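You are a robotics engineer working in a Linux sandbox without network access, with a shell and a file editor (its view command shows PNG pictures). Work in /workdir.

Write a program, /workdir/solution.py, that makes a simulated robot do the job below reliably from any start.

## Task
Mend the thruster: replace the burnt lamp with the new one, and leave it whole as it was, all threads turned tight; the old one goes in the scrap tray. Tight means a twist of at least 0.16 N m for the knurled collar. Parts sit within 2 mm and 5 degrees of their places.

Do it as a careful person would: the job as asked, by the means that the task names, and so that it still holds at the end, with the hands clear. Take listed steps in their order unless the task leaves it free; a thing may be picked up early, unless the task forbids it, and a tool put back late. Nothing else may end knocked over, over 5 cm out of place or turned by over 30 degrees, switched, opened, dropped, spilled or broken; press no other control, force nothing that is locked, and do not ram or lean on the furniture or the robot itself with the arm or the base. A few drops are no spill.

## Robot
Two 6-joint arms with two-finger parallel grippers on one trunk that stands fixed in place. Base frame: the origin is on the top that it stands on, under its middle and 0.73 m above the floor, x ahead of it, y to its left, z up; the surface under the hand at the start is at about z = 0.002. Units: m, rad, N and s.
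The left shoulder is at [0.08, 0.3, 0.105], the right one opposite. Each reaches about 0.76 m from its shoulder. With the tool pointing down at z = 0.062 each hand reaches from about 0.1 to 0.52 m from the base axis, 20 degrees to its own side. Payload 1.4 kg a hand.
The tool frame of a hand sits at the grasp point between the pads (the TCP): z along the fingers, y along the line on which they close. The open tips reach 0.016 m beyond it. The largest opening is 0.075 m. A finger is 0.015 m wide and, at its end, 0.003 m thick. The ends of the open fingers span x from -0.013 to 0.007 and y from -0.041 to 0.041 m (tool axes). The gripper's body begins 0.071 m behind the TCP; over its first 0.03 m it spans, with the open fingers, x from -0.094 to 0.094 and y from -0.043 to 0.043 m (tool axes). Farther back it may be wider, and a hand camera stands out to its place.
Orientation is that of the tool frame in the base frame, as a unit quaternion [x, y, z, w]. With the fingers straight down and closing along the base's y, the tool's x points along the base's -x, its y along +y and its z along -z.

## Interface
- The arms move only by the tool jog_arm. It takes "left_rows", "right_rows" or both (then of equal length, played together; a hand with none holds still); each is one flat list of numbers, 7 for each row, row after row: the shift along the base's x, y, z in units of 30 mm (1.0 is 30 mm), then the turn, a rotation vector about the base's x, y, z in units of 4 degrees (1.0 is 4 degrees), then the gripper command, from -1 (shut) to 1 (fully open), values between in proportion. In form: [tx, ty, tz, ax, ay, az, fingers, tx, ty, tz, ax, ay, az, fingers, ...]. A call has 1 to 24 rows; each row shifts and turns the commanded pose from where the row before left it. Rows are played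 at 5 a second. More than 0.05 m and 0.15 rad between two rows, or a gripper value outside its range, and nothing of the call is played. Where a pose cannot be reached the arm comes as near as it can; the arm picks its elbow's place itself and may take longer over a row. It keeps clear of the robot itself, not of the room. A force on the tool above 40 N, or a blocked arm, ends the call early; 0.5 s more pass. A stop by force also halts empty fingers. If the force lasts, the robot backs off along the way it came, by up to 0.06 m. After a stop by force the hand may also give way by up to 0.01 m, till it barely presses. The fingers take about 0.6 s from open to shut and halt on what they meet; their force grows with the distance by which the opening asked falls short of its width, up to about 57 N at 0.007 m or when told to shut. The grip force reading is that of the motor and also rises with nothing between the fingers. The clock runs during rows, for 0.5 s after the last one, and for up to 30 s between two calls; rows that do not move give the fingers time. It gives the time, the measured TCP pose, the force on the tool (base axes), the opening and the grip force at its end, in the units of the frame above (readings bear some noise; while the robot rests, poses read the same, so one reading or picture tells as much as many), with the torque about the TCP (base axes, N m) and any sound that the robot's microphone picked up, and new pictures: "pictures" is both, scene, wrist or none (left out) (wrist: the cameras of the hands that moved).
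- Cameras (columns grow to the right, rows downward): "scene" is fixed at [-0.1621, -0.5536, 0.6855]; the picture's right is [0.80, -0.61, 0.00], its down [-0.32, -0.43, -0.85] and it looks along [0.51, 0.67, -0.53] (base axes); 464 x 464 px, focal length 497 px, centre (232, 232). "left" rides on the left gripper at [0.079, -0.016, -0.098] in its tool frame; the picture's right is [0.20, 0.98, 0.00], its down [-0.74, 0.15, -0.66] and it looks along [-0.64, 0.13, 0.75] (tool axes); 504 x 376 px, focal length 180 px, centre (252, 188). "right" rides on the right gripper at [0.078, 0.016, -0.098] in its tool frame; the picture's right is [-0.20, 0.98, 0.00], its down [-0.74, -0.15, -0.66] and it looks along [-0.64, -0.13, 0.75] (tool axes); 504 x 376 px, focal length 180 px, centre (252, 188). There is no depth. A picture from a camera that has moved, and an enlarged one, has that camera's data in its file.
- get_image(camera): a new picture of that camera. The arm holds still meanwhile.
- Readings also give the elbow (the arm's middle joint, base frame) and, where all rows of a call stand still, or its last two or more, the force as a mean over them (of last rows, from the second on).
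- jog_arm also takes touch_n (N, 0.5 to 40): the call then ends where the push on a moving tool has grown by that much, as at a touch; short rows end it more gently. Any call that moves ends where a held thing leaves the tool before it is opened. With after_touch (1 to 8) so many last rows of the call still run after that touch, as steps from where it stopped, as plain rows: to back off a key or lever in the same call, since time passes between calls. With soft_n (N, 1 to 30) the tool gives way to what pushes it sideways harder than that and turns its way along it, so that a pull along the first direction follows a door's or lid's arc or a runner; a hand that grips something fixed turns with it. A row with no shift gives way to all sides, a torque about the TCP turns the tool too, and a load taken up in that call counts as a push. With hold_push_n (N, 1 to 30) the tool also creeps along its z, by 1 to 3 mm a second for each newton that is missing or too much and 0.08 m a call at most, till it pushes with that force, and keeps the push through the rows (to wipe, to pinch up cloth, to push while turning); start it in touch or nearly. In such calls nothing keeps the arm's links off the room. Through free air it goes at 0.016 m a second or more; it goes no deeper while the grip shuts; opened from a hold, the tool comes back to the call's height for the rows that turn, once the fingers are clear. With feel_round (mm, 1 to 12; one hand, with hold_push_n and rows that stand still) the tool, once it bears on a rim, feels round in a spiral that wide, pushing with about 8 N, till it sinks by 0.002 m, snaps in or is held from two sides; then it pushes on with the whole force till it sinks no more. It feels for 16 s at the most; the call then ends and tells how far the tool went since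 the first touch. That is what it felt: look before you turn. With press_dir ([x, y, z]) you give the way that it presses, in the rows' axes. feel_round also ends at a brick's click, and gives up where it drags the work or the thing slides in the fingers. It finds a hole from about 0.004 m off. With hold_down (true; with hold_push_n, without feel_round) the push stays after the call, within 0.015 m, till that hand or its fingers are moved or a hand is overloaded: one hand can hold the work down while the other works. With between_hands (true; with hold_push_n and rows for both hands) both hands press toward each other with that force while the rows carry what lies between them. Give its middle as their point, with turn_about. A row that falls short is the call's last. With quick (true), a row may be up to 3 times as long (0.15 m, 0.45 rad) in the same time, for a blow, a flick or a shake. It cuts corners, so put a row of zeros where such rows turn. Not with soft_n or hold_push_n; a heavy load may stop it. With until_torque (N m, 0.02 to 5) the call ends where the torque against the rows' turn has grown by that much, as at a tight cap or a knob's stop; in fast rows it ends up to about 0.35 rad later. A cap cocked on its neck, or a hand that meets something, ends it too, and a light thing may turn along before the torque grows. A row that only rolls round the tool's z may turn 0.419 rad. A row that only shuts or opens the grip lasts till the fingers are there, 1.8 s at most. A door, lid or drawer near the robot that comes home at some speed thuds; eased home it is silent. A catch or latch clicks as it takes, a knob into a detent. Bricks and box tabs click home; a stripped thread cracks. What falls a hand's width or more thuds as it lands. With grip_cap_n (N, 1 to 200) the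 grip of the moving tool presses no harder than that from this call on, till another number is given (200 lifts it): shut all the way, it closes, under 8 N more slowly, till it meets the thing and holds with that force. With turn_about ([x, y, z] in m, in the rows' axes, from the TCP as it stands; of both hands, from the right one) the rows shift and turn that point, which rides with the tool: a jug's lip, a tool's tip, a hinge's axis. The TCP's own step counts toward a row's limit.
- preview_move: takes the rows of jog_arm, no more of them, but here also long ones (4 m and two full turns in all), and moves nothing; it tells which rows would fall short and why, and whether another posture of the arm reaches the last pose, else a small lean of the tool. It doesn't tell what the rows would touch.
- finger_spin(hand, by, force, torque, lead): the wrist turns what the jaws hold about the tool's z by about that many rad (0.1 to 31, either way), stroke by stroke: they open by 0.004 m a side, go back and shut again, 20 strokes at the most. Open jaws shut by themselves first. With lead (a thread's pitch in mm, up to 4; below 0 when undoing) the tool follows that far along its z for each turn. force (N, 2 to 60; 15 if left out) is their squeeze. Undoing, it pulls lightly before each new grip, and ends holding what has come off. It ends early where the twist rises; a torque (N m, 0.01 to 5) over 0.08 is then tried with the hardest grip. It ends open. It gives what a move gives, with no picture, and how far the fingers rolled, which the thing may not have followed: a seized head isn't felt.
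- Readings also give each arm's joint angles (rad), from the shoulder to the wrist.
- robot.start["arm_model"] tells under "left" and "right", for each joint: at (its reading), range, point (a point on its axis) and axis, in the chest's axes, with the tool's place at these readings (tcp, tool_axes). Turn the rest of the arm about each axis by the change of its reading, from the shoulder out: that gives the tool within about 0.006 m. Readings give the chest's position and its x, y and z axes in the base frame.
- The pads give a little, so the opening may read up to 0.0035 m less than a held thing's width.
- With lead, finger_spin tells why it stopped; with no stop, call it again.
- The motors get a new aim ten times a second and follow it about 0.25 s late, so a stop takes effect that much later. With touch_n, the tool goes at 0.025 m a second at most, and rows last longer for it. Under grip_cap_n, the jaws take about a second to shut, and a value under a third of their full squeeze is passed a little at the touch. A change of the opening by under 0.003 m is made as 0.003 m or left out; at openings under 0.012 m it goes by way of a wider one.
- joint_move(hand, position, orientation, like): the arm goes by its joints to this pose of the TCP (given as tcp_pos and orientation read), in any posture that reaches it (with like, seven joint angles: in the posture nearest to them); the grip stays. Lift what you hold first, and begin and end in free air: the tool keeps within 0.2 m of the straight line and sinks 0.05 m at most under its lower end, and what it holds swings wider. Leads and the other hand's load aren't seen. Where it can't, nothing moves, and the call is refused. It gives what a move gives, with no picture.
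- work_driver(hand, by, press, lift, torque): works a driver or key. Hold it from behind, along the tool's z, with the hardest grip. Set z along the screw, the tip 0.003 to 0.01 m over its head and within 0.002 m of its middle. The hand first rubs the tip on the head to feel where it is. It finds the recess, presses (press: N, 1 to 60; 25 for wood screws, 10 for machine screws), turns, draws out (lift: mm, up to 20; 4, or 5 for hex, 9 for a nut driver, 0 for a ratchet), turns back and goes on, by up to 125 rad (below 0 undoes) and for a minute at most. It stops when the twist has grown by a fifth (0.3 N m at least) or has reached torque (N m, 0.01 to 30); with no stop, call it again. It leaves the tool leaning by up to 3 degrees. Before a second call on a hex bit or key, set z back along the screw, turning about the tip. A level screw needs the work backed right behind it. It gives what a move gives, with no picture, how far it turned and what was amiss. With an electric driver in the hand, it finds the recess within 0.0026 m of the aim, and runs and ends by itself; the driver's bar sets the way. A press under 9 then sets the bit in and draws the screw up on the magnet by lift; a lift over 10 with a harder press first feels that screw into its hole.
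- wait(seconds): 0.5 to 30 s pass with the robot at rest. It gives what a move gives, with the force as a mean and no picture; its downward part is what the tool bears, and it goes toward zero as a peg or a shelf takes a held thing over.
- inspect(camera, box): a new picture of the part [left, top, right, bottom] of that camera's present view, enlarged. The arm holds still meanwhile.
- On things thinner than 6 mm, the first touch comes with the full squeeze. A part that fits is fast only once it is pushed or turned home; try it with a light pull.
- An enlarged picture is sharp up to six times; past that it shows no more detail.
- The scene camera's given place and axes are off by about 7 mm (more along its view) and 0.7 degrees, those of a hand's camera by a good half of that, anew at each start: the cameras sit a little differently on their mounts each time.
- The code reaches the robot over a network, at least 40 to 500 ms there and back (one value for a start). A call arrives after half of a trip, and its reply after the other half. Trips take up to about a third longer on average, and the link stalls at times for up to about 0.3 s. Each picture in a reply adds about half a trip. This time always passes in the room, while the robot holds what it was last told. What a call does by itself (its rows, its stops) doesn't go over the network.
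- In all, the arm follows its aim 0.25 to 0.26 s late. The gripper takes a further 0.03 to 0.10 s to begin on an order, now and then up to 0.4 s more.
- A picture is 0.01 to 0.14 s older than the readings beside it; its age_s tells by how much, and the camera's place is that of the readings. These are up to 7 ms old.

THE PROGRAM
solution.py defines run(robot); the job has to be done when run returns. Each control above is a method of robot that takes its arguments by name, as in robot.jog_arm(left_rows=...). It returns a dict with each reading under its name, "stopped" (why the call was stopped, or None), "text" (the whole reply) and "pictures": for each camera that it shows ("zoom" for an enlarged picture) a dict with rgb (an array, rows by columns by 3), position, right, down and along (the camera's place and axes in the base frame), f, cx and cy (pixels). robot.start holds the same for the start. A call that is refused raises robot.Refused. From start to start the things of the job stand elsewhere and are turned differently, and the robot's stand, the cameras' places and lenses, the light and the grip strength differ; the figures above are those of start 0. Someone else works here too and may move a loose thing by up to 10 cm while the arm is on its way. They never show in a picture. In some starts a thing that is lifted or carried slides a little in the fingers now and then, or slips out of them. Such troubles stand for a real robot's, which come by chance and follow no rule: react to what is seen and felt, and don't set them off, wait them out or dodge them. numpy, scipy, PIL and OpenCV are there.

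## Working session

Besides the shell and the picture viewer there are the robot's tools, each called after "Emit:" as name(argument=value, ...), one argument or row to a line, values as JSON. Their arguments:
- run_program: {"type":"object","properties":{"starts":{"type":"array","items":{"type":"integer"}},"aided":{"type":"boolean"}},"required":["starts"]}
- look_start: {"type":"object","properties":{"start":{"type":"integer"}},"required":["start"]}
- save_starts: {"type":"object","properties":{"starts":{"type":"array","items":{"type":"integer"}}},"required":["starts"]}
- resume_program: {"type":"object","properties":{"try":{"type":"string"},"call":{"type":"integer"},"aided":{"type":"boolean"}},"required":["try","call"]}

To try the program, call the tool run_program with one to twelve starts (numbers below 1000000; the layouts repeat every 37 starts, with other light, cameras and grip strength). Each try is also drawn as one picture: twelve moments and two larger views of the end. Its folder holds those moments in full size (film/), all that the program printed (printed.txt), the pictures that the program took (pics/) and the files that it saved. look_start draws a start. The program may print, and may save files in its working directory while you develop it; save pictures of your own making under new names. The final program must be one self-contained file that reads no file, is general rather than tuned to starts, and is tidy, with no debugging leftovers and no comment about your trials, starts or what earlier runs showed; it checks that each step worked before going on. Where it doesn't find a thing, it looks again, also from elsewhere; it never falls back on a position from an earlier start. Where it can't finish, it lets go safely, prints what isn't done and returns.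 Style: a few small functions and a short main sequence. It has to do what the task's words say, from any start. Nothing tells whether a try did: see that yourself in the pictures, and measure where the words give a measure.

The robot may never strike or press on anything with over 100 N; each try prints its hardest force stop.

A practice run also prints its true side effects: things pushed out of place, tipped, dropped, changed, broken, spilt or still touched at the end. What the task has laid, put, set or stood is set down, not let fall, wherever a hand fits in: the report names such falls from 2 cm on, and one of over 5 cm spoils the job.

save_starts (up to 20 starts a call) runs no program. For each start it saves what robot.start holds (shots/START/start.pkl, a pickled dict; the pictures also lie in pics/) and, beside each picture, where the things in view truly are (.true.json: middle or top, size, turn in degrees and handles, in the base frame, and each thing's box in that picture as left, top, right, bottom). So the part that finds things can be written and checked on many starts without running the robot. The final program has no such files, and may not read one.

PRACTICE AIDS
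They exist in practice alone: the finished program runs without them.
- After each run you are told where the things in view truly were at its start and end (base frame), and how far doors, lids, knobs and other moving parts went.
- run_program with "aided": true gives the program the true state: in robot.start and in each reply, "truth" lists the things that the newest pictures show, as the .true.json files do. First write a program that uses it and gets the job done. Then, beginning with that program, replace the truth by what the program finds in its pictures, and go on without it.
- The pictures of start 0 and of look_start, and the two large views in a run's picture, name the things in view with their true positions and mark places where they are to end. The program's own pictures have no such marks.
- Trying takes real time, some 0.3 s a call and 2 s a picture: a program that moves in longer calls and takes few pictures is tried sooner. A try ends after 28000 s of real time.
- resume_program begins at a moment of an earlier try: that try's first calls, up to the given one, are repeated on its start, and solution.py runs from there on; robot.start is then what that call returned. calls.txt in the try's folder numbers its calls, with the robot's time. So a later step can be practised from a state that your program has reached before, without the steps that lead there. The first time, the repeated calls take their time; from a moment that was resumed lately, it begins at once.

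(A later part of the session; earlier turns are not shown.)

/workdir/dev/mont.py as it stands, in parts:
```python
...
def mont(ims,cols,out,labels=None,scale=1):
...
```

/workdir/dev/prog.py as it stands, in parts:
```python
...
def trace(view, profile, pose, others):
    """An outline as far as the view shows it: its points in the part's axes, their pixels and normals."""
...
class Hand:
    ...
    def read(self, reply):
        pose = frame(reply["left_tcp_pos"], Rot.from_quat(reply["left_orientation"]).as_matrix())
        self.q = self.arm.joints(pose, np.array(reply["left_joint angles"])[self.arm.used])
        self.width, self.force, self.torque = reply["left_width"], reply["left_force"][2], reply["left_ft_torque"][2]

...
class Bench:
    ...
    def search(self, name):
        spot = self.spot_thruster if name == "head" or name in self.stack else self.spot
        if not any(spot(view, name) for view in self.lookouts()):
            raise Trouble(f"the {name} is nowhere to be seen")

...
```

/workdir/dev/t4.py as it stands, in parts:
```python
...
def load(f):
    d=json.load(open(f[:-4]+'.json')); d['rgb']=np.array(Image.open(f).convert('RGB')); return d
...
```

Emit:
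run_program(
  starts=[222,223,224,225,226,227,228,229,230,231,232,233],
  aided=true,
)

```text
start 222: the program ran to its end; ended at 783 s after 627 calls; force stops 0; side effects: none; picture: runs/049_start222/film.png
truly, at the start (base frame, m): thruster body middle [0.353, 0.081, 0.058], turned -97.0 degrees; lamp middle [0.339, -0.018, 0.012], turned 142.0 degrees; thruster dome middle [0.353, 0.081, 0.132], turned -97.0 degrees; knurled collar middle [0.353, 0.081, 0.114], turned -97.0 degrees; scrap top [0.3, 0.283, 0.006], turned -90.0 degrees; landing leg middle [0.441, -0.263, 0.044], turned 180.0 degrees; landing leg middle [0.441, -0.219, 0.044], turned -180.0 degrees; white fuel tank middle [0.34, -0.262, 0.024], turned -90.0 degrees; orange fuel tank middle [0.34, -0.202, 0.024], turned -90.0 degrees; scrap tray middle [0.3, 0.283, 0.013], turned -90.0 degrees; landing leg middle [0.441, -0.175, 0.044], turned -180.0 degrees; moon base middle [0.37, -0.412, 0.037], turned -90.0 degrees; orange fuel tank middle [0.27, -0.262, 0.024], turned -90.0 degrees; landing leg middle [0.441, -0.131, 0.044], turned -180.0 degrees; leaflet middle [0.64, 0.198, 0.133], turned -89.0 degrees; leaflet middle [0.644, -0.442, 0.133], turned -90.0 degrees
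truly, at the end (base frame, m): thruster body middle [0.349, 0.089, 0.058], turned -109.0 degrees; thruster dome middle [0.348, 0.089, 0.132], turned -107.0 degrees; knurled collar middle [0.349, 0.089, 0.114], turned -59.0 degrees; burnt lamp middle [0.303, 0.284, 0.016], turned -64.0 degrees; scrap top [0.3, 0.283, 0.006], turned -90.0 degrees; landing leg middle [0.441, -0.263, 0.044], turned 180.0 degrees; landing leg middle [0.441, -0.219, 0.044], turned -180.0 degrees; white fuel tank middle [0.34, -0.262, 0.024], turned -90.0 degrees; orange fuel tank middle [0.34, -0.202, 0.024], turned -90.0 degrees; landing leg middle [0.441, -0.175, 0.044], turned -180.0 degrees; moon base middle [0.37, -0.412, 0.037], turned -90.0 degrees; orange fuel tank middle [0.27, -0.262, 0.024], turned -90.0 degrees; landing leg middle [0.441, -0.131, 0.044], turned -180.0 degrees; leaflet middle [0.644, -0.442, 0.133], turned -90.0 degrees; scrap tray middle [0.3, 0.283, 0.013], turned -90.0 degrees; leaflet middle [0.64, 0.198, 0.133], turned -89.0 degrees

start 223: the program ran to its end; ended at 818 s after 741 calls; force stops 0; side effects: none; picture: runs/049_start223/film.png
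truly, at the start (base frame, m): thruster body middle [0.427, 0.294, 0.058], turned -86.0 degrees; lamp middle [0.5, 0.148, 0.012], turned 115.0 degrees; thruster dome middle [0.427, 0.294, 0.132], turned -86.0 degrees; knurled collar middle [0.427, 0.294, 0.114], turned -86.0 degrees; scrap top [0.217, 0.087, 0.006], turned -150.0 degrees; landing leg middle [0.441, -0.213, 0.044], turned 180.0 degrees; moon base middle [0.37, -0.362, 0.037], turned -90.0 degrees; white fuel tank middle [0.34, -0.212, 0.024], turned -90.0 degrees; landing leg middle [0.441, -0.169, 0.044], turned -180.0 degrees; orange fuel tank middle [0.27, -0.212, 0.024], turned -90.0 degrees; orange fuel tank middle [0.34, -0.152, 0.024], turned -90.0 degrees; landing leg middle [0.441, -0.125, 0.044], turned -180.0 degrees; landing leg middle [0.441, -0.081, 0.044], turned -180.0 degrees; leaflet middle [0.64, 0.236, 0.133], turned -90.0 degrees; white fuel tank middle [0.28, -0.087, 0.024], turned -90.0 degrees; leaflet middle [0.644, -0.392, 0.133], turned -90.0 degrees
truly, at the end (base frame, m): thruster body middle [0.426, 0.294, 0.058], turned -86.0 degrees; thruster dome middle [0.426, 0.294, 0.132], turned -80.0 degrees; knurled collar middle [0.426, 0.294, 0.114], turned -35.0 degrees; scrap top [0.217, 0.087, 0.006], turned -150.0 degrees; landing leg middle [0.441, -0.213, 0.044], turned 180.0 degrees; moon base middle [0.37, -0.362, 0.037], turned -90.0 degrees; white fuel tank middle [0.34, -0.212, 0.024], turned -90.0 degrees; landing leg middle [0.441, -0.169, 0.044], turned -180.0 degrees; orange fuel tank middle [0.27, -0.212, 0.024], turned -90.0 degrees; orange fuel tank middle [0.34, -0.152, 0.024], turned -90.0 degrees; landing leg middle [0.441, -0.125, 0.044], turned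 -180.0 degrees; landing leg middle [0.441, -0.081, 0.044], turned -180.0 degrees; leaflet middle [0.64, 0.236, 0.133], turned -90.0 degrees; white fuel tank middle [0.28, -0.087, 0.024], turned -90.0 degrees; leaflet middle [0.644, -0.392, 0.133], turned -90.0 degrees; engine bell middle [0.27, -0.517, 0.017], turned -90.0 degrees

start 224: the program ran to its end; ended at 1030 s after 703 calls; force stops 0; side effects: none; picture: runs/049_start224/film.png
truly, at the start (base frame, m): thruster body middle [0.413, 0.191, 0.058], turned -104.0 degrees; lamp middle [0.308, 0.059, 0.012], turned -111.0 degrees; thruster dome middle [0.413, 0.191, 0.132], turned -104.0 degrees; knurled collar middle [0.413, 0.191, 0.114], turned -104.0 degrees; scrap top [0.3, 0.283, 0.006], turned -90.0 degrees; landing leg middle [0.441, -0.263, 0.044], turned 180.0 degrees; landing leg middle [0.441, -0.219, 0.044], turned -180.0 degrees; white fuel tank middle [0.34, -0.262, 0.024], turned -90.0 degrees; scrap tray middle [0.3, 0.283, 0.013], turned -90.0 degrees; landing leg middle [0.441, -0.175, 0.044], turned -180.0 degrees; orange fuel tank middle [0.34, -0.202, 0.024], turned -90.0 degrees; moon base middle [0.37, -0.412, 0.037], turned -90.0 degrees; orange fuel tank middle [0.27, -0.262, 0.024], turned -90.0 degrees; landing leg middle [0.441, -0.131, 0.044], turned -180.0 degrees; white fuel tank middle [0.28, -0.137, 0.024], turned -90.0 degrees; leaflet middle [0.644, 0.183, 0.133], turned -90.0 degrees
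truly, at the end (base frame, m): thruster body middle [0.412, 0.192, 0.058], turned -107.0 degrees; thruster dome middle [0.412, 0.192, 0.132], turned -110.0 degrees; knurled collar middle [0.412, 0.192, 0.114], turned -58.0 degrees; burnt lamp middle [0.303, 0.285, 0.016], turned -90.0 degrees; scrap top [0.3, 0.283, 0.006], turned -90.0 degrees; landing leg middle [0.441, -0.263, 0.044], turned 180.0 degrees; landing leg middle [0.441, -0.219, 0.044], turned -180.0 degrees; white fuel tank middle [0.34, -0.262, 0.024], turned -90.0 degrees; landing leg middle [0.441, -0.175, 0.044], turned -180.0 degrees; orange fuel tank middle [0.34, -0.202, 0.024], turned -90.0 degrees; moon base middle [0.37, -0.412, 0.037], turned -90.0 degrees; orange fuel tank middle [0.27, -0.262, 0.024], turned -90.0 degrees; landing leg middle [0.441, -0.131, 0.044], turned -180.0 degrees; white fuel tank middle [0.28, -0.137, 0.024], turned -90.0 degrees; scrap tray middle [0.3, 0.283, 0.013], turned -90.0 degrees; leaflet middle [0.644, 0.183, 0.133], turned -90.0 degrees

start 225: the program ran to its end; ended at 876 s after 729 calls; force stops 0; side effects: none; picture: runs/049_start225/film.png
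truly, at the start (base frame, m): thruster body middle [0.427, 0.184, 0.058], turned -88.0 degrees; lamp middle [0.303, 0.16, 0.012], turned -78.0 degrees; thruster dome middle [0.427, 0.184, 0.132], turned -88.0 degrees; knurled collar middle [0.427, 0.184, 0.114], turned -88.0 degrees; scrap top [0.3, 0.333, 0.006], turned -90.0 degrees; landing leg middle [0.441, -0.213, 0.044], turned 180.0 degrees; moon base middle [0.37, -0.362, 0.037], turned -90.0 degrees; white fuel tank middle [0.34, -0.212, 0.024], turned -90.0 degrees; scrap tray middle [0.3, 0.333, 0.013], turned -90.0 degrees; landing leg middle [0.441, -0.169, 0.044], turned -180.0 degrees; orange fuel tank middle [0.27, -0.212, 0.024], turned -90.0 degrees; orange fuel tank middle [0.34, -0.152, 0.024], turned -90.0 degrees; landing leg middle [0.441, -0.125, 0.044], turned -180.0 degrees; landing leg middle [0.441, -0.081, 0.044], turned -180.0 degrees; leaflet middle [0.644, 0.233, 0.133], turned -90.0 degrees; white fuel tank middle [0.28, -0.087, 0.024], turned -90.0 degrees
truly, at the end (base frame, m): thruster body middle [0.427, 0.184, 0.058], turned -91.0 degrees; thruster dome middle [0.428, 0.184, 0.132], turned -96.0 degrees; knurled collar middle [0.427, 0.184, 0.114], turned -47.0 degrees; burnt lamp middle [0.302, 0.334, 0.016], turned -64.0 degrees; scrap top [0.3, 0.333, 0.006], turned -90.0 degrees; landing leg middle [0.441, -0.213, 0.044], turned 180.0 degrees; moon base middle [0.37, -0.362, 0.037], turned -90.0 degrees; white fuel tank middle [0.34, -0.212, 0.024], turned -90.0 degrees; landing leg middle [0.441, -0.169, 0.044], turned -180.0 degrees; orange fuel tank middle [0.27, -0.212, 0.024], turned -90.0 degrees; orange fuel tank middle [0.34, -0.152, 0.024], turned -90.0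 degrees; landing leg middle [0.441, -0.125, 0.044], turned -180.0 degrees; landing leg middle [0.441, -0.081, 0.044], turned -180.0 degrees; leaflet middle [0.644, 0.233, 0.133], turned -90.0 degrees; white fuel tank middle [0.28, -0.087, 0.024], turned -90.0 degrees; leaflet middle [0.644, -0.392, 0.133], turned -90.0 degrees
Once more for the dome: it has moved.

start 226: the program ran to its end; ended at 68 s after 58 calls; force stops 0; side effects: none; picture: runs/049_start226/film.png
truly, at the start (base frame, m): thruster body middle [0.34, 0.082, 0.058], turned -104.0 degrees; lamp middle [0.3, -0.017, 0.012], turned 155.0 degrees; thruster dome middle [0.34, 0.082, 0.132], turned -104.0 degrees; knurled collar middle [0.34, 0.082, 0.114], turned -104.0 degrees; scrap top [0.3, 0.283, 0.006], turned -90.0 degrees; landing leg middle [0.441, -0.263, 0.044], turned 180.0 degrees; landing leg middle [0.441, -0.219, 0.044], turned -180.0 degrees; white fuel tank middle [0.34, -0.262, 0.024], turned -90.0 degrees; scrap tray middle [0.3, 0.283, 0.013], turned -90.0 degrees; landing leg middle [0.441, -0.175, 0.044], turned -180.0 degrees; orange fuel tank middle [0.34, -0.202, 0.024], turned -90.0 degrees; moon base middle [0.37, -0.412, 0.037], turned -90.0 degrees; landing leg middle [0.441, -0.131, 0.044], turned -180.0 degrees; white fuel tank middle [0.28, -0.137, 0.024], turned -90.0 degrees; leaflet middle [0.644, 0.183, 0.133], turned -90.0 degrees; leaflet middle [0.644, -0.442, 0.133], turned -90.0 degrees
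truly, at the end (base frame, m): thruster body middle [0.34, 0.082, 0.058], turned -104.0 degrees; lamp middle [0.3, -0.017, 0.012], turned 155.0 degrees; thruster dome middle [0.34, 0.082, 0.132], turned -104.0 degrees; knurled collar middle [0.34, 0.082, 0.114], turned -104.0 degrees; scrap top [0.3, 0.283, 0.006], turned -90.0 degrees; landing leg middle [0.441, -0.263, 0.044], turned 180.0 degrees; landing leg middle [0.441, -0.219, 0.044], turned -180.0 degrees; white fuel tank middle [0.34, -0.262, 0.024], turned -90.0 degrees; landing leg middle [0.441, -0.175, 0.044], turned -180.0 degrees; orange fuel tank middle [0.34, -0.202, 0.024], turned -90.0 degrees; moon base middle [0.37, -0.412, 0.037], turned -90.0 degrees; landing leg middle [0.441, -0.131, 0.044], turned -180.0 degrees; white fuel tank middle [0.28, -0.137, 0.024], turned -90.0 degrees; scrap tray middle [0.3, 0.283, 0.013], turned -90.0 degrees; leaflet middle [0.644, -0.442, 0.133], turned -90.0 degrees; engine bell middle [0.27, -0.567, 0.017], turned -90.0 degrees
Can't find the thruster, the new lamp and the scrap tray: not all of them are to be seen.
Not done: find the thruster, the new lamp and the scrap tray; take the collar off; take the dome off; take the cage off; put the burnt lamp in the scrap tray; put the new lamp in; put the cage back; put the dome back; screw the collar tight

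start 227: the program ran to its end; ended at 866 s after 702 calls; force stops 0; side effects: none; picture: runs/049_start227/film.png
truly, at the start (base frame, m): thruster body middle [0.407, 0.135, 0.058], turned -120.0 degrees; lamp middle [0.274, 0.268, 0.012], turned -159.0 degrees; thruster dome middle [0.407, 0.135, 0.132], turned -120.0 degrees; knurled collar middle [0.407, 0.135, 0.114], turned -120.0 degrees; scrap top [0.233, 0.076, 0.006], turned -4.0 degrees; landing leg middle [0.441, -0.213, 0.044], turned 180.0 degrees; moon base middle [0.37, -0.362, 0.037], turned -90.0 degrees; white fuel tank middle [0.34, -0.212, 0.024], turned -90.0 degrees; landing leg middle [0.441, -0.169, 0.044], turned -180.0 degrees; orange fuel tank middle [0.27, -0.212, 0.024], turned -90.0 degrees; orange fuel tank middle [0.34, -0.152, 0.024], turned -90.0 degrees; landing leg middle [0.441, -0.125, 0.044], turned -180.0 degrees; landing leg middle [0.441, -0.081, 0.044], turned -180.0 degrees; leaflet middle [0.64, 0.235, 0.133], turned -90.0 degrees; white fuel tank middle [0.28, -0.087, 0.024], turned -90.0 degrees; leaflet middle [0.644, -0.392, 0.133], turned -90.0 degrees
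truly, at the end (base frame, m): thruster body middle [0.407, 0.137, 0.058], turned -125.0 degrees; thruster dome middle [0.407, 0.136, 0.132], turned -120.0 degrees; knurled collar middle [0.407, 0.137, 0.114], turned -82.0 degrees; burnt lamp middle [0.236, 0.073, 0.016], turned -147.0 degrees; scrap top [0.233, 0.076, 0.006], turned -4.0 degrees; landing leg middle [0.441, -0.213, 0.044], turned 180.0 degrees; moon base middle [0.37, -0.362, 0.037], turned -90.0 degrees; white fuel tank middle [0.34, -0.212, 0.024], turned -90.0 degrees; landing leg middle [0.441, -0.169, 0.044], turned -180.0 degrees; orange fuel tank middle [0.27, -0.212, 0.024], turned -90.0 degrees; orange fuel tank middle [0.34, -0.152, 0.024], turned -90.0 degrees; landing leg middle [0.441, -0.125, 0.044], turned -180.0 degrees; landing leg middle [0.441, -0.081, 0.044], turned -180.0 degrees; leaflet middle [0.644, -0.392, 0.133], turned -90.0 degrees; white fuel tank middle [0.28, -0.087, 0.024], turned -90.0 degrees; engine bell middle [0.27, -0.517, 0.017], turned -90.0 degrees
Once more for the dome: it has moved.

start 228: the program ran to its end; ended at 773 s after 710 calls; force stops 0; side effects: none; picture: runs/049_start228/film.png
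truly, at the start (base frame, m): thruster body middle [0.409, 0.114, 0.058], turned -71.0 degrees; lamp middle [0.306, 0.143, 0.012], turned -130.0 degrees; thruster dome middle [0.409, 0.114, 0.132], turned -71.0 degrees; knurled collar middle [0.409, 0.114, 0.114], turned -71.0 degrees; scrap top [0.3, 0.283, 0.006], turned -90.0 degrees; landing leg middle [0.441, -0.263, 0.044], turned 180.0 degrees; landing leg middle [0.441, -0.219, 0.044], turned -180.0 degrees; white fuel tank middle [0.34, -0.262, 0.024], turned -90.0 degrees; scrap tray middle [0.3, 0.283, 0.013], turned -90.0 degrees; landing leg middle [0.441, -0.175, 0.044], turned -180.0 degrees; orange fuel tank middle [0.34, -0.202, 0.024], turned -90.0 degrees; moon base middle [0.37, -0.412, 0.037], turned -90.0 degrees; orange fuel tank middle [0.27, -0.262, 0.024], turned -90.0 degrees; landing leg middle [0.441, -0.131, 0.044], turned -180.0 degrees; leaflet middle [0.644, 0.183, 0.133], turned -90.0 degrees; leaflet middle [0.644, -0.442, 0.133], turned -90.0 degrees
truly, at the end (base frame, m): thruster body middle [0.409, 0.116, 0.058], turned -75.0 degrees; thruster dome middle [0.409, 0.115, 0.132], turned -80.0 degrees; knurled collar middle [0.409, 0.116, 0.114], turned -25.0 degrees; burnt lamp middle [0.301, 0.284, 0.016], turned -47.0 degrees; scrap top [0.3, 0.283, 0.006], turned -90.0 degrees; landing leg middle [0.441, -0.263, 0.044], turned 180.0 degrees; landing leg middle [0.441, -0.219, 0.044], turned -180.0 degrees; white fuel tank middle [0.34, -0.262, 0.024], turned -90.0 degrees; landing leg middle [0.441, -0.175, 0.044], turned -180.0 degrees; orange fuel tank middle [0.34, -0.202, 0.024], turned -90.0 degrees; moon base middle [0.37, -0.412, 0.037], turned -90.0 degrees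; orange fuel tank middle [0.27, -0.262, 0.024], turned -90.0 degrees; landing leg middle [0.441, -0.131, 0.044], turned -180.0 degrees; leaflet middle [0.644, 0.183, 0.133], turned -90.0 degrees; leaflet middle [0.644, -0.442, 0.133], turned -90.0 degrees; scrap tray middle [0.3, 0.283, 0.013], turned -90.0 degrees

start 229: the program ran to its end; ended at 959 s after 749 calls; force stops 0; side effects: none; picture: runs/049_start229/film.png
truly, at the start (base frame, m): thruster body middle [0.386, 0.143, 0.058], turned -79.0 degrees; lamp middle [0.374, -0.027, 0.012], turned -99.0 degrees; thruster dome middle [0.386, 0.143, 0.132], turned -79.0 degrees; knurled collar middle [0.386, 0.143, 0.114], turned -79.0 degrees; scrap top [0.3, 0.283, 0.006], turned -90.0 degrees; landing leg middle [0.441, -0.263, 0.044], turned 180.0 degrees; landing leg middle [0.441, -0.219, 0.044], turned -180.0 degrees; white fuel tank middle [0.34, -0.262, 0.024], turned -90.0 degrees; scrap tray middle [0.3, 0.283, 0.013], turned -90.0 degrees; landing leg middle [0.441, -0.175, 0.044], turned -180.0 degrees; orange fuel tank middle [0.34, -0.202, 0.024], turned -90.0 degrees; moon base middle [0.37, -0.412, 0.037], turned -90.0 degrees; orange fuel tank middle [0.27, -0.262, 0.024], turned -90.0 degrees; landing leg middle [0.441, -0.131, 0.044], turned -180.0 degrees; leaflet middle [0.643, 0.21, 0.133], turned -90.0 degrees; leaflet middle [0.644, -0.442, 0.133], turned -90.0 degrees
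truly, at the end (base frame, m): thruster body middle [0.385, 0.144, 0.058], turned -81.0 degrees; thruster dome middle [0.386, 0.144, 0.132], turned -91.0 degrees; knurled collar middle [0.385, 0.144, 0.114], turned -34.0 degrees; burnt lamp middle [0.304, 0.285, 0.016], turned -58.0 degrees; scrap top [0.3, 0.283, 0.006], turned -90.0 degrees; landing leg middle [0.441, -0.263, 0.044], turned 180.0 degrees; landing leg middle [0.441, -0.219, 0.044], turned -180.0 degrees; white fuel tank middle [0.34, -0.262, 0.024], turned -90.0 degrees; landing leg middle [0.441, -0.175, 0.044], turned -180.0 degrees; orange fuel tank middle [0.34, -0.202, 0.024], turned -90.0 degrees; moon base middle [0.37, -0.412, 0.037], turned -90.0 degrees; orange fuel tank middle [0.27, -0.262, 0.024], turned -90.0 degrees; landing leg middle [0.441, -0.131, 0.044], turned -180.0 degrees; scrap tray middle [0.3, 0.283, 0.013], turned -90.0 degrees; leaflet middle [0.644, -0.442, 0.133], turned -90.0 degrees; leaflet middle [0.643, 0.21, 0.133], turned -90.0 degrees
Once more for the dome: it slipped out of the fingers.

start 230: the program ran to its end; ended at 762 s after 638 calls; force stops 0; side effects: none; picture: runs/049_start230/film.png
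truly, at the start (base frame, m): thruster body middle [0.302, 0.161, 0.058], turned -89.0 degrees; lamp middle [0.491, 0.246, 0.012], turned 163.0 degrees; thruster dome middle [0.302, 0.161, 0.132], turned -89.0 degrees; knurled collar middle [0.302, 0.161, 0.114], turned -89.0 degrees; scrap top [0.3, 0.333, 0.006], turned -90.0 degrees; landing leg middle [0.441, -0.213, 0.044], turned 180.0 degrees; moon base middle [0.37, -0.362, 0.037], turned -90.0 degrees; white fuel tank middle [0.34, -0.212, 0.024], turned -90.0 degrees; scrap tray middle [0.3, 0.333, 0.013], turned -90.0 degrees; landing leg middle [0.441, -0.169, 0.044], turned -180.0 degrees; orange fuel tank middle [0.27, -0.212, 0.024], turned -90.0 degrees; orange fuel tank middle [0.34, -0.152, 0.024], turned -90.0 degrees; landing leg middle [0.441, -0.125, 0.044], turned -180.0 degrees; landing leg middle [0.441, -0.081, 0.044], turned -180.0 degrees; leaflet middle [0.642, 0.236, 0.133], turned -88.0 degrees; leaflet middle [0.644, -0.392, 0.133], turned -90.0 degrees
truly, at the end (base frame, m): thruster body middle [0.301, 0.162, 0.058], turned -91.0 degrees; thruster dome middle [0.302, 0.162, 0.132], turned -91.0 degrees; knurled collar middle [0.301, 0.162, 0.114], turned -36.0 degrees; burnt lamp middle [0.301, 0.334, 0.016], turned -49.0 degrees; scrap top [0.3, 0.333, 0.006], turned -90.0 degrees; landing leg middle [0.441, -0.213, 0.044], turned 180.0 degrees; moon base middle [0.37, -0.362, 0.037], turned -90.0 degrees; white fuel tank middle [0.34, -0.212, 0.024], turned -90.0 degrees; landing leg middle [0.441, -0.169, 0.044], turned -180.0 degrees; orange fuel tank middle [0.27, -0.212, 0.024], turned -90.0 degrees; orange fuel tank middle [0.34, -0.152, 0.024], turned -90.0 degrees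; landing leg middle [0.441, -0.125, 0.044], turned -180.0 degrees; landing leg middle [0.441, -0.081, 0.044], turned -180.0 degrees; leaflet middle [0.644, -0.392, 0.133], turned -90.0 degrees; white fuel tank middle [0.28, -0.087, 0.024], turned -90.0 degrees; scrap tray middle [0.3, 0.333, 0.013], turned -90.0 degrees

start 231: the program ran to its end; ended at 773 s after 689 calls; force stops 0; side effects: none; picture: runs/049_start231/film.png
truly, at the start (base frame, m): thruster body middle [0.244, 0.156, 0.058], turned -97.0 degrees; lamp middle [0.214, 0.022, 0.012], turned 139.0 degrees; thruster dome middle [0.244, 0.156, 0.132], turned -97.0 degrees; knurled collar middle [0.244, 0.156, 0.114], turned -97.0 degrees; scrap top [0.364, 0.203, 0.006], turned 70.0 degrees; landing leg middle [0.391, -0.263, 0.044], turned 180.0 degrees; landing leg middle [0.391, -0.219, 0.044], turned -180.0 degrees; landing leg middle [0.391, -0.175, 0.044], turned -180.0 degrees; scrap tray middle [0.364, 0.203, 0.013], turned 70.0 degrees; white fuel tank middle [0.29, -0.262, 0.024], turned -90.0 degrees; moon base middle [0.32, -0.412, 0.037], turned -90.0 degrees; landing leg middle [0.391, -0.131, 0.044], turned -180.0 degrees; leaflet middle [0.588, 0.188, 0.133], turned -89.0 degrees; leaflet middle [0.594, -0.442, 0.133], turned -90.0 degrees; white fuel tank middle [0.23, -0.137, 0.024], turned -90.0 degrees
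truly, at the end (base frame, m): thruster body middle [0.234, 0.172, 0.058], turned -115.0 degrees; thruster dome middle [0.234, 0.172, 0.132], turned -120.0 degrees; knurled collar middle [0.234, 0.172, 0.114], turned -71.0 degrees; burnt lamp middle [0.368, 0.204, 0.016], turned -90.0 degrees; scrap top [0.364, 0.203, 0.006], turned 70.0 degrees; landing leg middle [0.391, -0.263, 0.044], turned 180.0 degrees; landing leg middle [0.391, -0.219, 0.044], turned -180.0 degrees; landing leg middle [0.391, -0.175, 0.044], turned -180.0 degrees; white fuel tank middle [0.29, -0.262, 0.024], turned -90.0 degrees; moon base middle [0.32, -0.412, 0.037], turned -90.0 degrees; landing leg middle [0.391, -0.131, 0.044], turned -180.0 degrees; leaflet middle [0.594, -0.442, 0.133], turned -90.0 degrees; scrap tray middle [0.364, 0.203, 0.013], turned 70.0 degrees; white fuel tank middle [0.23, -0.137, 0.024], turned -90.0 degrees; leaflet middle [0.588, 0.188, 0.133], turned -89.0 degrees

start 232: the program ran to its end; ended at 756 s after 670 calls; force stops 0; side effects: none; picture: runs/049_start232/film.png
truly, at the start (base frame, m): thruster body middle [0.42, 0.259, 0.058], turned -85.0 degrees; lamp middle [0.393, 0.06, 0.012], turned -163.0 degrees; thruster dome middle [0.42, 0.259, 0.132], turned -85.0 degrees; knurled collar middle [0.42, 0.259, 0.114], turned -85.0 degrees; scrap top [0.3, 0.383, 0.006], turned -90.0 degrees; moon base middle [0.37, -0.312, 0.037], turned -90.0 degrees; scrap tray middle [0.3, 0.383, 0.013], turned -90.0 degrees; landing leg middle [0.441, -0.163, 0.044], turned 180.0 degrees; white fuel tank middle [0.34, -0.162, 0.024], turned -90.0 degrees; landing leg middle [0.441, -0.119, 0.044], turned -180.0 degrees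; orange fuel tank middle [0.34, -0.102, 0.024], turned -90.0 degrees; landing leg middle [0.441, -0.075, 0.044], turned -180.0 degrees; engine bell middle [0.27, -0.467, 0.017], turned -90.0 degrees; leaflet middle [0.644, -0.342, 0.133], turned -90.0 degrees; landing leg middle [0.441, -0.031, 0.044], turned -180.0 degrees; white fuel tank middle [0.28, -0.037, 0.024], turned -90.0 degrees
truly, at the end (base frame, m): thruster body middle [0.419, 0.26, 0.058], turned -87.0 degrees; thruster dome middle [0.419, 0.26, 0.132], turned -87.0 degrees; knurled collar middle [0.419, 0.26, 0.114], turned -42.0 degrees; burnt lamp middle [0.304, 0.386, 0.016], turned -58.0 degrees; scrap top [0.3, 0.383, 0.006], turned -90.0 degrees; moon base middle [0.37, -0.312, 0.037], turned -90.0 degrees; landing leg middle [0.441, -0.163, 0.044], turned 180.0 degrees; white fuel tank middle [0.34, -0.162, 0.024], turned -90.0 degrees; landing leg middle [0.441, -0.119, 0.044], turned -180.0 degrees; orange fuel tank middle [0.34, -0.102, 0.024], turned -90.0 degrees; landing leg middle [0.441, -0.075, 0.044], turned -180.0 degrees; engine bell middle [0.27, -0.467, 0.017], turned -90.0 degrees; leaflet middle [0.644, -0.342, 0.133], turned -90.0 degrees; leaflet middle [0.637, 0.293, 0.133], turned -89.0 degrees; scrap tray middle [0.3, 0.383, 0.013], turned -90.0 degrees; landing leg middle [0.441, -0.031, 0.044], turned -180.0 degrees
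Once more for the new lamp: it has moved.

start 233: the program ran to its end; ended at 826 s after 699 calls; force stops 0; side effects: none; picture: runs/049_start233/film.png
truly, at the start (base frame, m): thruster body middle [0.303, 0.109, 0.058], turned -69.0 degrees; lamp middle [0.246, 0.008, 0.012], turned 29.0 degrees; thruster dome middle [0.303, 0.109, 0.132], turned -69.0 degrees; knurled collar middle [0.303, 0.109, 0.114], turned -69.0 degrees; scrap top [0.437, 0.146, 0.006], turned -93.0 degrees; landing leg middle [0.441, -0.263, 0.044], turned 180.0 degrees; landing leg middle [0.441, -0.219, 0.044], turned -180.0 degrees; white fuel tank middle [0.34, -0.262, 0.024], turned -90.0 degrees; landing leg middle [0.441, -0.175, 0.044], turned -180.0 degrees; orange fuel tank middle [0.34, -0.202, 0.024], turned -90.0 degrees; moon base middle [0.37, -0.412, 0.037], turned -90.0 degrees; orange fuel tank middle [0.27, -0.262, 0.024], turned -90.0 degrees; landing leg middle [0.441, -0.131, 0.044], turned -180.0 degrees; scrap tray middle [0.437, 0.146, 0.013], turned -93.0 degrees; white fuel tank middle [0.28, -0.137, 0.024], turned -90.0 degrees; leaflet middle [0.644, 0.183, 0.133], turned -90.0 degrees
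truly, at the end (base frame, m): thruster body middle [0.303, 0.11, 0.058], turned -72.0 degrees; thruster dome middle [0.304, 0.11, 0.132], turned -85.0 degrees; knurled collar middle [0.303, 0.11, 0.114], turned -16.0 degrees; burnt lamp middle [0.439, 0.146, 0.016], turned -69.0 degrees; scrap top [0.437, 0.146, 0.006], turned -93.0 degrees; landing leg middle [0.441, -0.263, 0.044], turned 180.0 degrees; landing leg middle [0.441, -0.219, 0.044], turned -180.0 degrees; white fuel tank middle [0.34, -0.262, 0.024], turned -90.0 degrees; landing leg middle [0.441, -0.175, 0.044], turned -180.0 degrees; orange fuel tank middle [0.34, -0.202, 0.024], turned -90.0 degrees; moon base middle [0.37, -0.412, 0.037], turned -90.0 degrees; orange fuel tank middle [0.27, -0.262, 0.024], turned -90.0 degrees; landing leg middle [0.441, -0.131, 0.044], turned -180.0 degrees; white fuel tank middle [0.28, -0.137, 0.024], turned -90.0 degrees; scrap tray middle [0.437, 0.146, 0.013], turned -93.0 degrees; leaflet middle [0.644, -0.442, 0.133], turned -90.0 degrees
Once more for the cage: it has moved.
Once more for the dome: it needs a better grip.
```

```bash
cd /workdir && cut -c1-130 runs/049_start226/trace.txt | head -64; grep -h "nip " runs/049_start231/trace.txt runs/049_start222/trace.txt | sed 's/thruster //g;s/knurled //g' | cut -c1-420; grep -h "STEP" runs/049_start231/trace.txt | cut -c1-130; python3 dev/tr.py 049 233 | cut -c1-200
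```

```text
[0] STEP 0 find the thruster, the new lamp and the scrap tray real 0s thruster body[0.34, 0.082, 0.058]y-104t0
[4]    look True [-3.2 -4.1 -1.8] [-0.5  3.8 -0.2] bias [ 0.6  2.7 -1.5  2.7 -0.7  0.5]
[5]    fit head [340.7  78.9 106.5] d[ 0.7 -3.1  0. ]  sc0.62 
[6]    fit new lamp [300.7 -20.6   2. ] d[ 0.7 -0.6  0. ]  sc0.62 
[6]    tray [302.  282.    6.5]
[7]    eye None
[10]    look True [ 1.1  4.4 -1.1] [ 0.5  0.1 -0.3] bias [-0.5  2.7 -1.2  2.6 -0.7 -0.9]
[11]    eye None
[14]    look True [2.6 7.8 0. ] [ 0.6 -0.1  0.1] bias [-2.   2.2 -0.8  3.1 -0.6 -2.4]
[15]    eye [-6.   3.8 11.2]
[18]    look True [ -0.8 -10.5   4.6] [-0.5 -0.3 -0.1] bias [-0.4  3.1 -2.9  3.9 -0.6 -0.8]
[19]    eye None
[22]    look True [-0.3 -7.   1.1] [-0.4 -0.4  0.1] bias [ 0.8  2.9 -2.7  3.8 -0.7  0.4]
[23]    eye None
[26]    look True [ 6.6  4.8 -6.1] [ 0.4 -0.5  0.2] bias [-0.7  2.8 -1.2  2.  -0.1 -0.9]
[27]    eye None
[30]    look True [-1.1  1.9  4.9] [0.3 0.1 0. ] bias [-0.8  3.2 -2.9  3.6 -0.1 -1. ]
[31]    eye None
[34]    look True [-0.2  6.9 -1.6] [ 0.7  0.6 -0.1] bias [-1.6  2.7 -1.9  4.  -0.4 -1.9]
[35]    eye None
[38]    look True [-2.  -8.2  4. ] [-0.5 -0.3 -0.3] bias [-0.5  3.6 -4.1  4.9 -0.4 -1. ]
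[39]    eye None
[43]    eye None
[46]    look True [ 0.   2.5 -6.2] [ 0.1 -0.1  0.3] bias [-1.2  3.2 -1.5  2.9 -0.2 -1.4]
[47]    eye None
[50]    look True [ -0.6 -10.3  -1.4] [-1.  -0.8 -0.4] bias [ 1.3  2.3 -0.6  2.  -0.7  0.9]
[51]    eye None
[55]    eye None
[58] END real 68s elbow 0.3299 corner [[ 162. -106.]
 [ 586.  428.]] thruster body[0.34, 0.082, 0.058]y-104t0 lamp[0.3, -0.017, 0.012]y155t0 thruster dome[0.34, 0.082, 0.132]y-104t0 k
[651]    nip False idle 0.04 0.06 0.06 0.08 0.03 0.04 0.04 0.06 0.05 0.06 0.03 0.03 0.09 0.0 0.03 0.03 0.03 0.02 -0.01 0.06 0.03 0.05 0.04 0.01 0.04 0.02 0.06 0.08 0.06 0.02 body[0.244, 0.157, 0.058]y-97t0 collar[0.244, 0.156, 0.115]y16t0
[684]    nip True idle 0.04 0.05 0.05 0.08 0.08 0.06 0.04 0.03 0.03 0.07 0.06 0.06 0.05 0.16 0.11 0.17 0.18 0.21 0.22 0.29 0.34 0.32 0.27 0.43 0.19 0.33 0.35 body[0.234, 0.172, 0.058]y-115t0 collar[0.235, 0.171, 0.114]y-71t0
[622]    nip True idle 0.04 0.04 0.09 0.04 0.04 0.02 0.03 0.04 0.03 0.04 0.07 0.12 0.12 0.2 0.21 0.18 0.27 0.31 0.31 0.22 0.5 0.49 body[0.349, 0.089, 0.058]y-109t0 collar[0.349, 0.089, 0.114]y-59t0
[0] STEP 0 find the thruster, the new lamp and the scrap tray real 0s thruster body[0.244, 0.156, 0.058]y-97t0
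[40] STEP 1 take the collar off real 51s thruster body[0.244, 0.156, 0.058]y-97t0
[166] STEP 2 take the dome off real 181s thruster body[0.244, 0.156, 0.058]y-96t0
[213] STEP 3 take the cage off real 231s thruster body[0.244, 0.156, 0.058]y-96t0
[261] STEP 4 put the burnt lamp in the scrap tray real 272s thruster body[0.244, 0.156, 0.058]y-96t0
[306] STEP 5 put the new lamp in real 326s thruster body[0.244, 0.156, 0.058]y-96t0
[373] STEP 6 put the cage back real 411s thruster body[0.244, 0.156, 0.058]y-96t0
[434] STEP 7 put the dome back real 499s thruster body[0.244, 0.156, 0.058]y-96t0
[499] STEP 8 screw the collar tight real 568s thruster body[0.244, 0.156, 0.058]y-96t0
== 049_start233
[348]   !! searched cage [385.1 350.    2. ] 0 vane cage[0.385, 0.353, 0.013]y-50t0
[694]    nip True idle 0.02 .. 0.06 0.11 0.15 0.24 0.28 0.33 0.25 0.6 0.49 body[0.303, 0.11, 0.058]y-72t0 collar[0.303, 0.11, 0.114]y-16t0
   Once more for the cage: it has moved.
Once more for the dome: it needs a better grip.
```

```bash
cd /workdir && ls runs/049_start226/pics | head -12; ls runs/049_start226/pics | wc -l; for d in runs/049* runs/048* runs/046* runs/041*; do echo $(basename $d) $(grep -h " eye " $d/trace.txt | sed -E 's/.* eye //; s/  +/ /g' | tr '\n' ' '); done | cut -c1-200; cat dev/mont.py
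```

```text
000_left.json
000_left.png
000_right.json
000_right.png
000_scene.json
000_scene.png
005_left.json
005_left.png
006_zoom.json
006_zoom.png
007_zoom.json
007_zoom.png
62
049_start222 [-1.9 -4.3 -4.9] [-2.9 -3.8 -4. ] [-2. -4.3 -4.8]
049_start223 [-3.7 2.4 7.9] None [-3.7 2.4 7.8]
049_start224 [ 0.9 2.6 -3.4] [ 0.6 2.6 -3.1]
049_start225 [-3.7 -2.1 0. ] [-3.8 -2.1 0.1]
049_start226 None None [-6. 3.8 11.2] None None None None None None None None None None
049_start227 None [ 3. -2.2 -2. ] [ 2.9 -2.2 -2. ]
049_start228 [ 4.7 0.1 -1.3] [ 4.7 0.1 -1.3]
049_start229 [ 3.3 -0.9 0.6] [ 3.3 -0.9 0.6]
049_start230 None [ 0.1 -1.1 1.6] [ 0.1 -1.1 1.6]
049_start231 None None None [-2.5 4.1 2.5] None None None [-1.3 4.5 0.8] [-1.3 4.5 0.8]
049_start232 [-6.1 0.2 5.7] [-6.2 0.2 5.8]
049_start233 None [-0.5 1.1 -2.2] [-0.5 1.1 -2.3]
048_start53 [-4.7 -0.6 6.9] None None [-4.7 -0.6 6.9]
048_start55 None [ 3.3 -3.9 -4.1] [ 3.2 -3.9 -4. ]
048_start57 [ 0.7 -1.3 4.4] [ 0.7 -1.2 4.5]
048_start61 None None None None [ 2.3 14.7 -2.9] [-2. -0.2 4.8] [-2. -0.2 4.9]
048_start62 None [ 1.7 1.8 -8.3] [ 1.7 1.7 -8.4]
048_start63 [2.9 1. 1.8] [2.8 1.1 2. ]
048_start64 [-3.1 -1. -5.6] [-3.1 -1. -5.6]
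048_start65 [-0.5 -0.7 4.5] None None [-0.4 -0.7 4.5]
048_start66 [3.6 2.9 0.6] [3.6 2.9 0.6]
048_start67 None [-1.3 1.7 2.5] [-1.3 1.7 2. ]
046_start51 [ 5. 2.8 -4.6] [ 5. 2.7 -4.5]
046_start52 [-7.7 3.7 5.7] None [-8. 4. 6.2]
046_start53 [-4.7 -0.6 6.9] None [-11.5 4.6 16.6] [-4.7 -0.7 7. ]
046_start55 None [ 3.2 -3.9 -4. ] [ 3.2 -3.9 -4. ]
046_start56 [-5.9 0.7 2.7] None [-5.9 0.7 2.7]
046_start57 [ 0.7 -1.2 4.4] [ 0.7 -1.2 4.4]
046_start58 None [ 1.7 -1. -0.8] [-3.6 3.1 7.4] None None None [ 1.7 -1. -0.8]
046_start60 [-0.8 -1.5 -5. ] [-0.8 -1.5 -5. ]
041_start26 [-1.4 5.5 5.2] [-1.4 5.5 5.3]
041_start27 [-0.8 -0.9 -0. ] None [-6.6 3.7 9.2] [ -9.3 -10.6 1.9] None [-0.8 -1. -0.1]
041_start28 [0.2 0.3 1. ] None None [0.3 0.3 0.9]
041_start29 [-3.5 0.7 4.3] None [-14.5 11.7 8.9] [-3.5 0.6 4.2]
041_start31 [ 2.3 5.2 -1.2] [ 2.4 5.1 -1.3]
041_start32 [-4.5 1.8 6.7] [-4.4 1.8 6.7]
041_start34 None [-4.5 -1.6 0.6] [-4.4 -1.6 0.4]
041_start35 [ 4.4 -1.8 -6. ] None [-4.1 4.7 8.1] None None [ 4.4 -1.8 -6.1]
041_start54 [-3.9 3. 4.5] [-3.9 3. 4.5]
041_start70 None None [-2.5 3.2 1.8] [-2.6 3.2 1.8]
import pickle, numpy as np, sys
from PIL import Image, ImageDraw
def mont(ims,cols,out,labels=None,scale=1):
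    ims=[Image.fromarray(i) if isinstance(i,np.ndarray) else i for i in ims]
    if scale!=1: ims=[i.resize((int(i.width*scale),int(i.height*scale)),Image.LANCZOS) for i in ims]
    w=max(i.width for i in ims);h=max(i.height for i in ims)
    rows=(len(ims)+cols-1)//cols
    M=Image.new('RGB',(w*cols,h*rows))
    for k,i in enumerate(ims):
        M.paste(i,((k%cols)*w,(k//cols)*h))
        if labels: ImageDraw.Draw(M).text(((k%cols)*w+3,(k//cols)*h+3),str(labels[k]),fill=(255,255,0))
    M.save(out)
if __name__=='__main__':
    for a,name in((range(0,12),'a'),(range(12,24),'b'),(range(24,36),'c')):
        mont([pickle.load(open(f'shots/{i}/start.pkl','rb'))['pictures']['scene']['rgb'] for i in a],4,f'dev/scene_{name}.png',list(a))
```

```bash
cd /workdir && cat > dev/eyes.py <<'EOF'
"""collects the fingertip pictures of runs: eyes.py -> dev/eyes.pkl"""
import glob,re,json,pickle,numpy as np
from PIL import Image
out=[]
for d in sorted(glob.glob('/workdir/runs/04[1689]*')+glob.glob('/workdir/runs/03*')+glob.glob('/workdir/runs/05*')):
    try: L=open(d+'/trace.txt').read().split('\n')
    except: continue
    for l in L:
        m=re.match(r'\[(\d+)\]\s+eye (.*)',l)
        if m:
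            c=glob.glob(f'{d}/pics/{int(m[1])+1:03d}_zoom.png')
            if not c: continue
            out.append(dict(run=d.split('/')[-1],n=int(m[1]),png=c[0],old=m[2]))
pickle.dump(out,open('/workdir/dev/eyes.pkl','wb')); print(len(out),len({o['run'] for o in out}))
EOF
python3 dev/eyes.py; cat runs/049_start226/pics/008_zoom.json | head -c 600; python3 - <<'EOF'
import sys,pickle; sys.path.insert(0,'/workdir/dev')
from mont import *
E=pickle.load(open('/workdir/dev/eyes.pkl','rb'))
L=[e for e in E if e['run']=='049_start226'][:8]+[e for e in E if e['run']=='049_start231'][:4]
mont([Image.open(e['png']).convert('RGB') for e in L],4,'/workdir/dev/m.png',[e['run']+' '+e['old'] for e in L],0.45)
EOF
```

```text
72 47
{"position": [0.1573, 0.2743, 0.2797], "right": [-0.11, 0.9931, -0.041], "down": [0.594, 0.0987, 0.7984], "along": [0.7969, 0.0635, -0.6008], "f": 589.6, "cx": 268.3, "cy": 251.8, "age_s": 0.037}
```

View /workdir/dev/m.png

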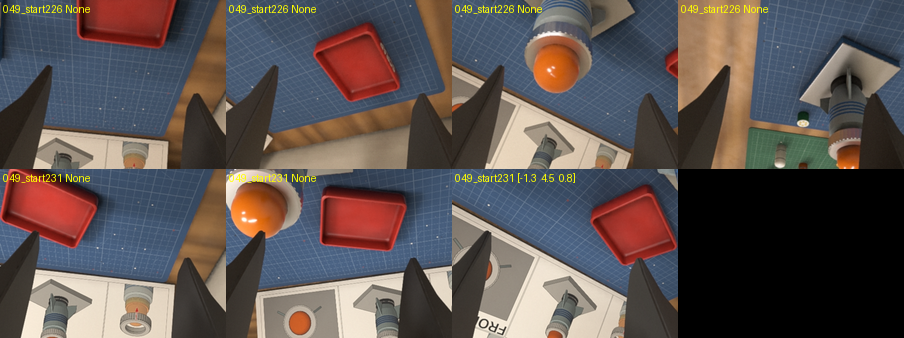

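```bash
cd /workdir && cat > dev/ph.py <<'EOF'
import glob,re,numpy as np
R={1:[],8:[]}; Z={1:[],8:[]}
for d in sorted(glob.glob('/workdir/runs/04[1689]*')):
    step=None; last=None; zfit=None; seq={1:[],8:[]}
    for l in open(d+'/trace.txt'):
        s=re.search(r'STEP (\d+)',l)
        if s: step=int(s[1])
        f=re.search(r'fit collar \[(.*?)\].*sc(\S+)',l)
        if f and float(f[2])>.5: zfit=float(f[1].split()[2])
        m=re.search(r'(shut_on|let_go) collar.*body\[.*?\]y(\S+?)t\d+ knurled collar\[.*?, .*?, (.*?)\]y(\S+?)t',l)
        if m and step in R and float(m[3])>.1: seq[step].append((m[1],(float(m[4])-float(m[2]))%360,float(m[3])*1e3,zfit))
    for k,s in seq.items():
        for w,a,z,zf in s:
            R[k].append((a,z))
            if w=='shut_on': Z[k].append((a,zf))
    if d.endswith(('222','223')): print(d,*[[(w[0],int(a),int(z)) for w,a,z,_ in s] for s in seq.values()],sep='\n')
for k in R:
    a,z=np.array(R[k]).T; off=(z-a/180-114+1)%2-1   # z0-114, give or take the rounding
    print(k,len(a),'z0 from truth',np.percentile(off,[0,2,50,98,100]).round(2))
    a,z=np.array(Z[k]).T; off=(z-a/180-106.5+1)%2-1; print('  z0 from fits',np.percentile(off,[10,50,90]).round(2))
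EOF
python3 dev/ph.py
```

```text
/workdir/runs/049_start222
[('s', 0, 114), ('l', 111, 115), ('s', 111, 115), ('l', 231, 115), ('s', 231, 115), ('l', 351, 116), ('s', 351, 116), ('l', 110, 117), ('s', 110, 117), ('l', 231, 117), ('s', 231, 117), ('l', 351, 118), ('s', 351, 118), ('l', 111, 119), ('s', 111, 119), ('l', 231, 119), ('s', 231, 119), ('l', 351, 120), ('s', 351, 120)]
[('l', 352, 120), ('s', 352, 120), ('l', 233, 119), ('s', 233, 119), ('l', 113, 118), ('s', 114, 118), ('l', 353, 118), ('s', 353, 118), ('l', 233, 117), ('s', 233, 117), ('l', 113, 116), ('s', 113, 116), ('l', 352, 116), ('s', 354, 116), ('l', 234, 115), ('s', 238, 115), ('l', 117, 114), ('s', 118, 114), ('l', 50, 114)]
/workdir/runs/049_start223
[('s', 0, 114), ('l', 110, 115), ('s', 110, 115), ('l', 231, 115), ('s', 231, 115), ('l', 352, 116), ('s', 352, 116), ('l', 111, 117), ('s', 111, 117), ('l', 231, 117), ('s', 231, 117), ('l', 350, 118), ('s', 350, 118), ('l', 110, 119), ('s', 110, 119), ('l', 230, 119), ('s', 230, 119), ('l', 351, 120), ('s', 351, 120)]
[('l', 352, 120), ('s', 352, 120), ('l', 233, 119), ('s', 233, 119), ('l', 113, 118), ('s', 113, 118), ('l', 353, 118), ('s', 353, 118), ('l', 234, 117), ('s', 234, 117), ('l', 115, 116), ('s', 115, 116), ('l', 355, 116), ('s', 355, 116), ('l', 236, 115), ('s', 236, 115), ('l', 120, 114), ('s', 120, 114), ('l', 51, 114)]
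1 736 z0 from truth [-0.34 -0.33  0.02  0.41  0.42]
  z0 from fits [-0.24 -0.09  0.1 ]
8 688 z0 from truth [-0.88 -0.72 -0.29  0.63  0.66]
  z0 from fits [-0.51 -0.35 -0.03]
```

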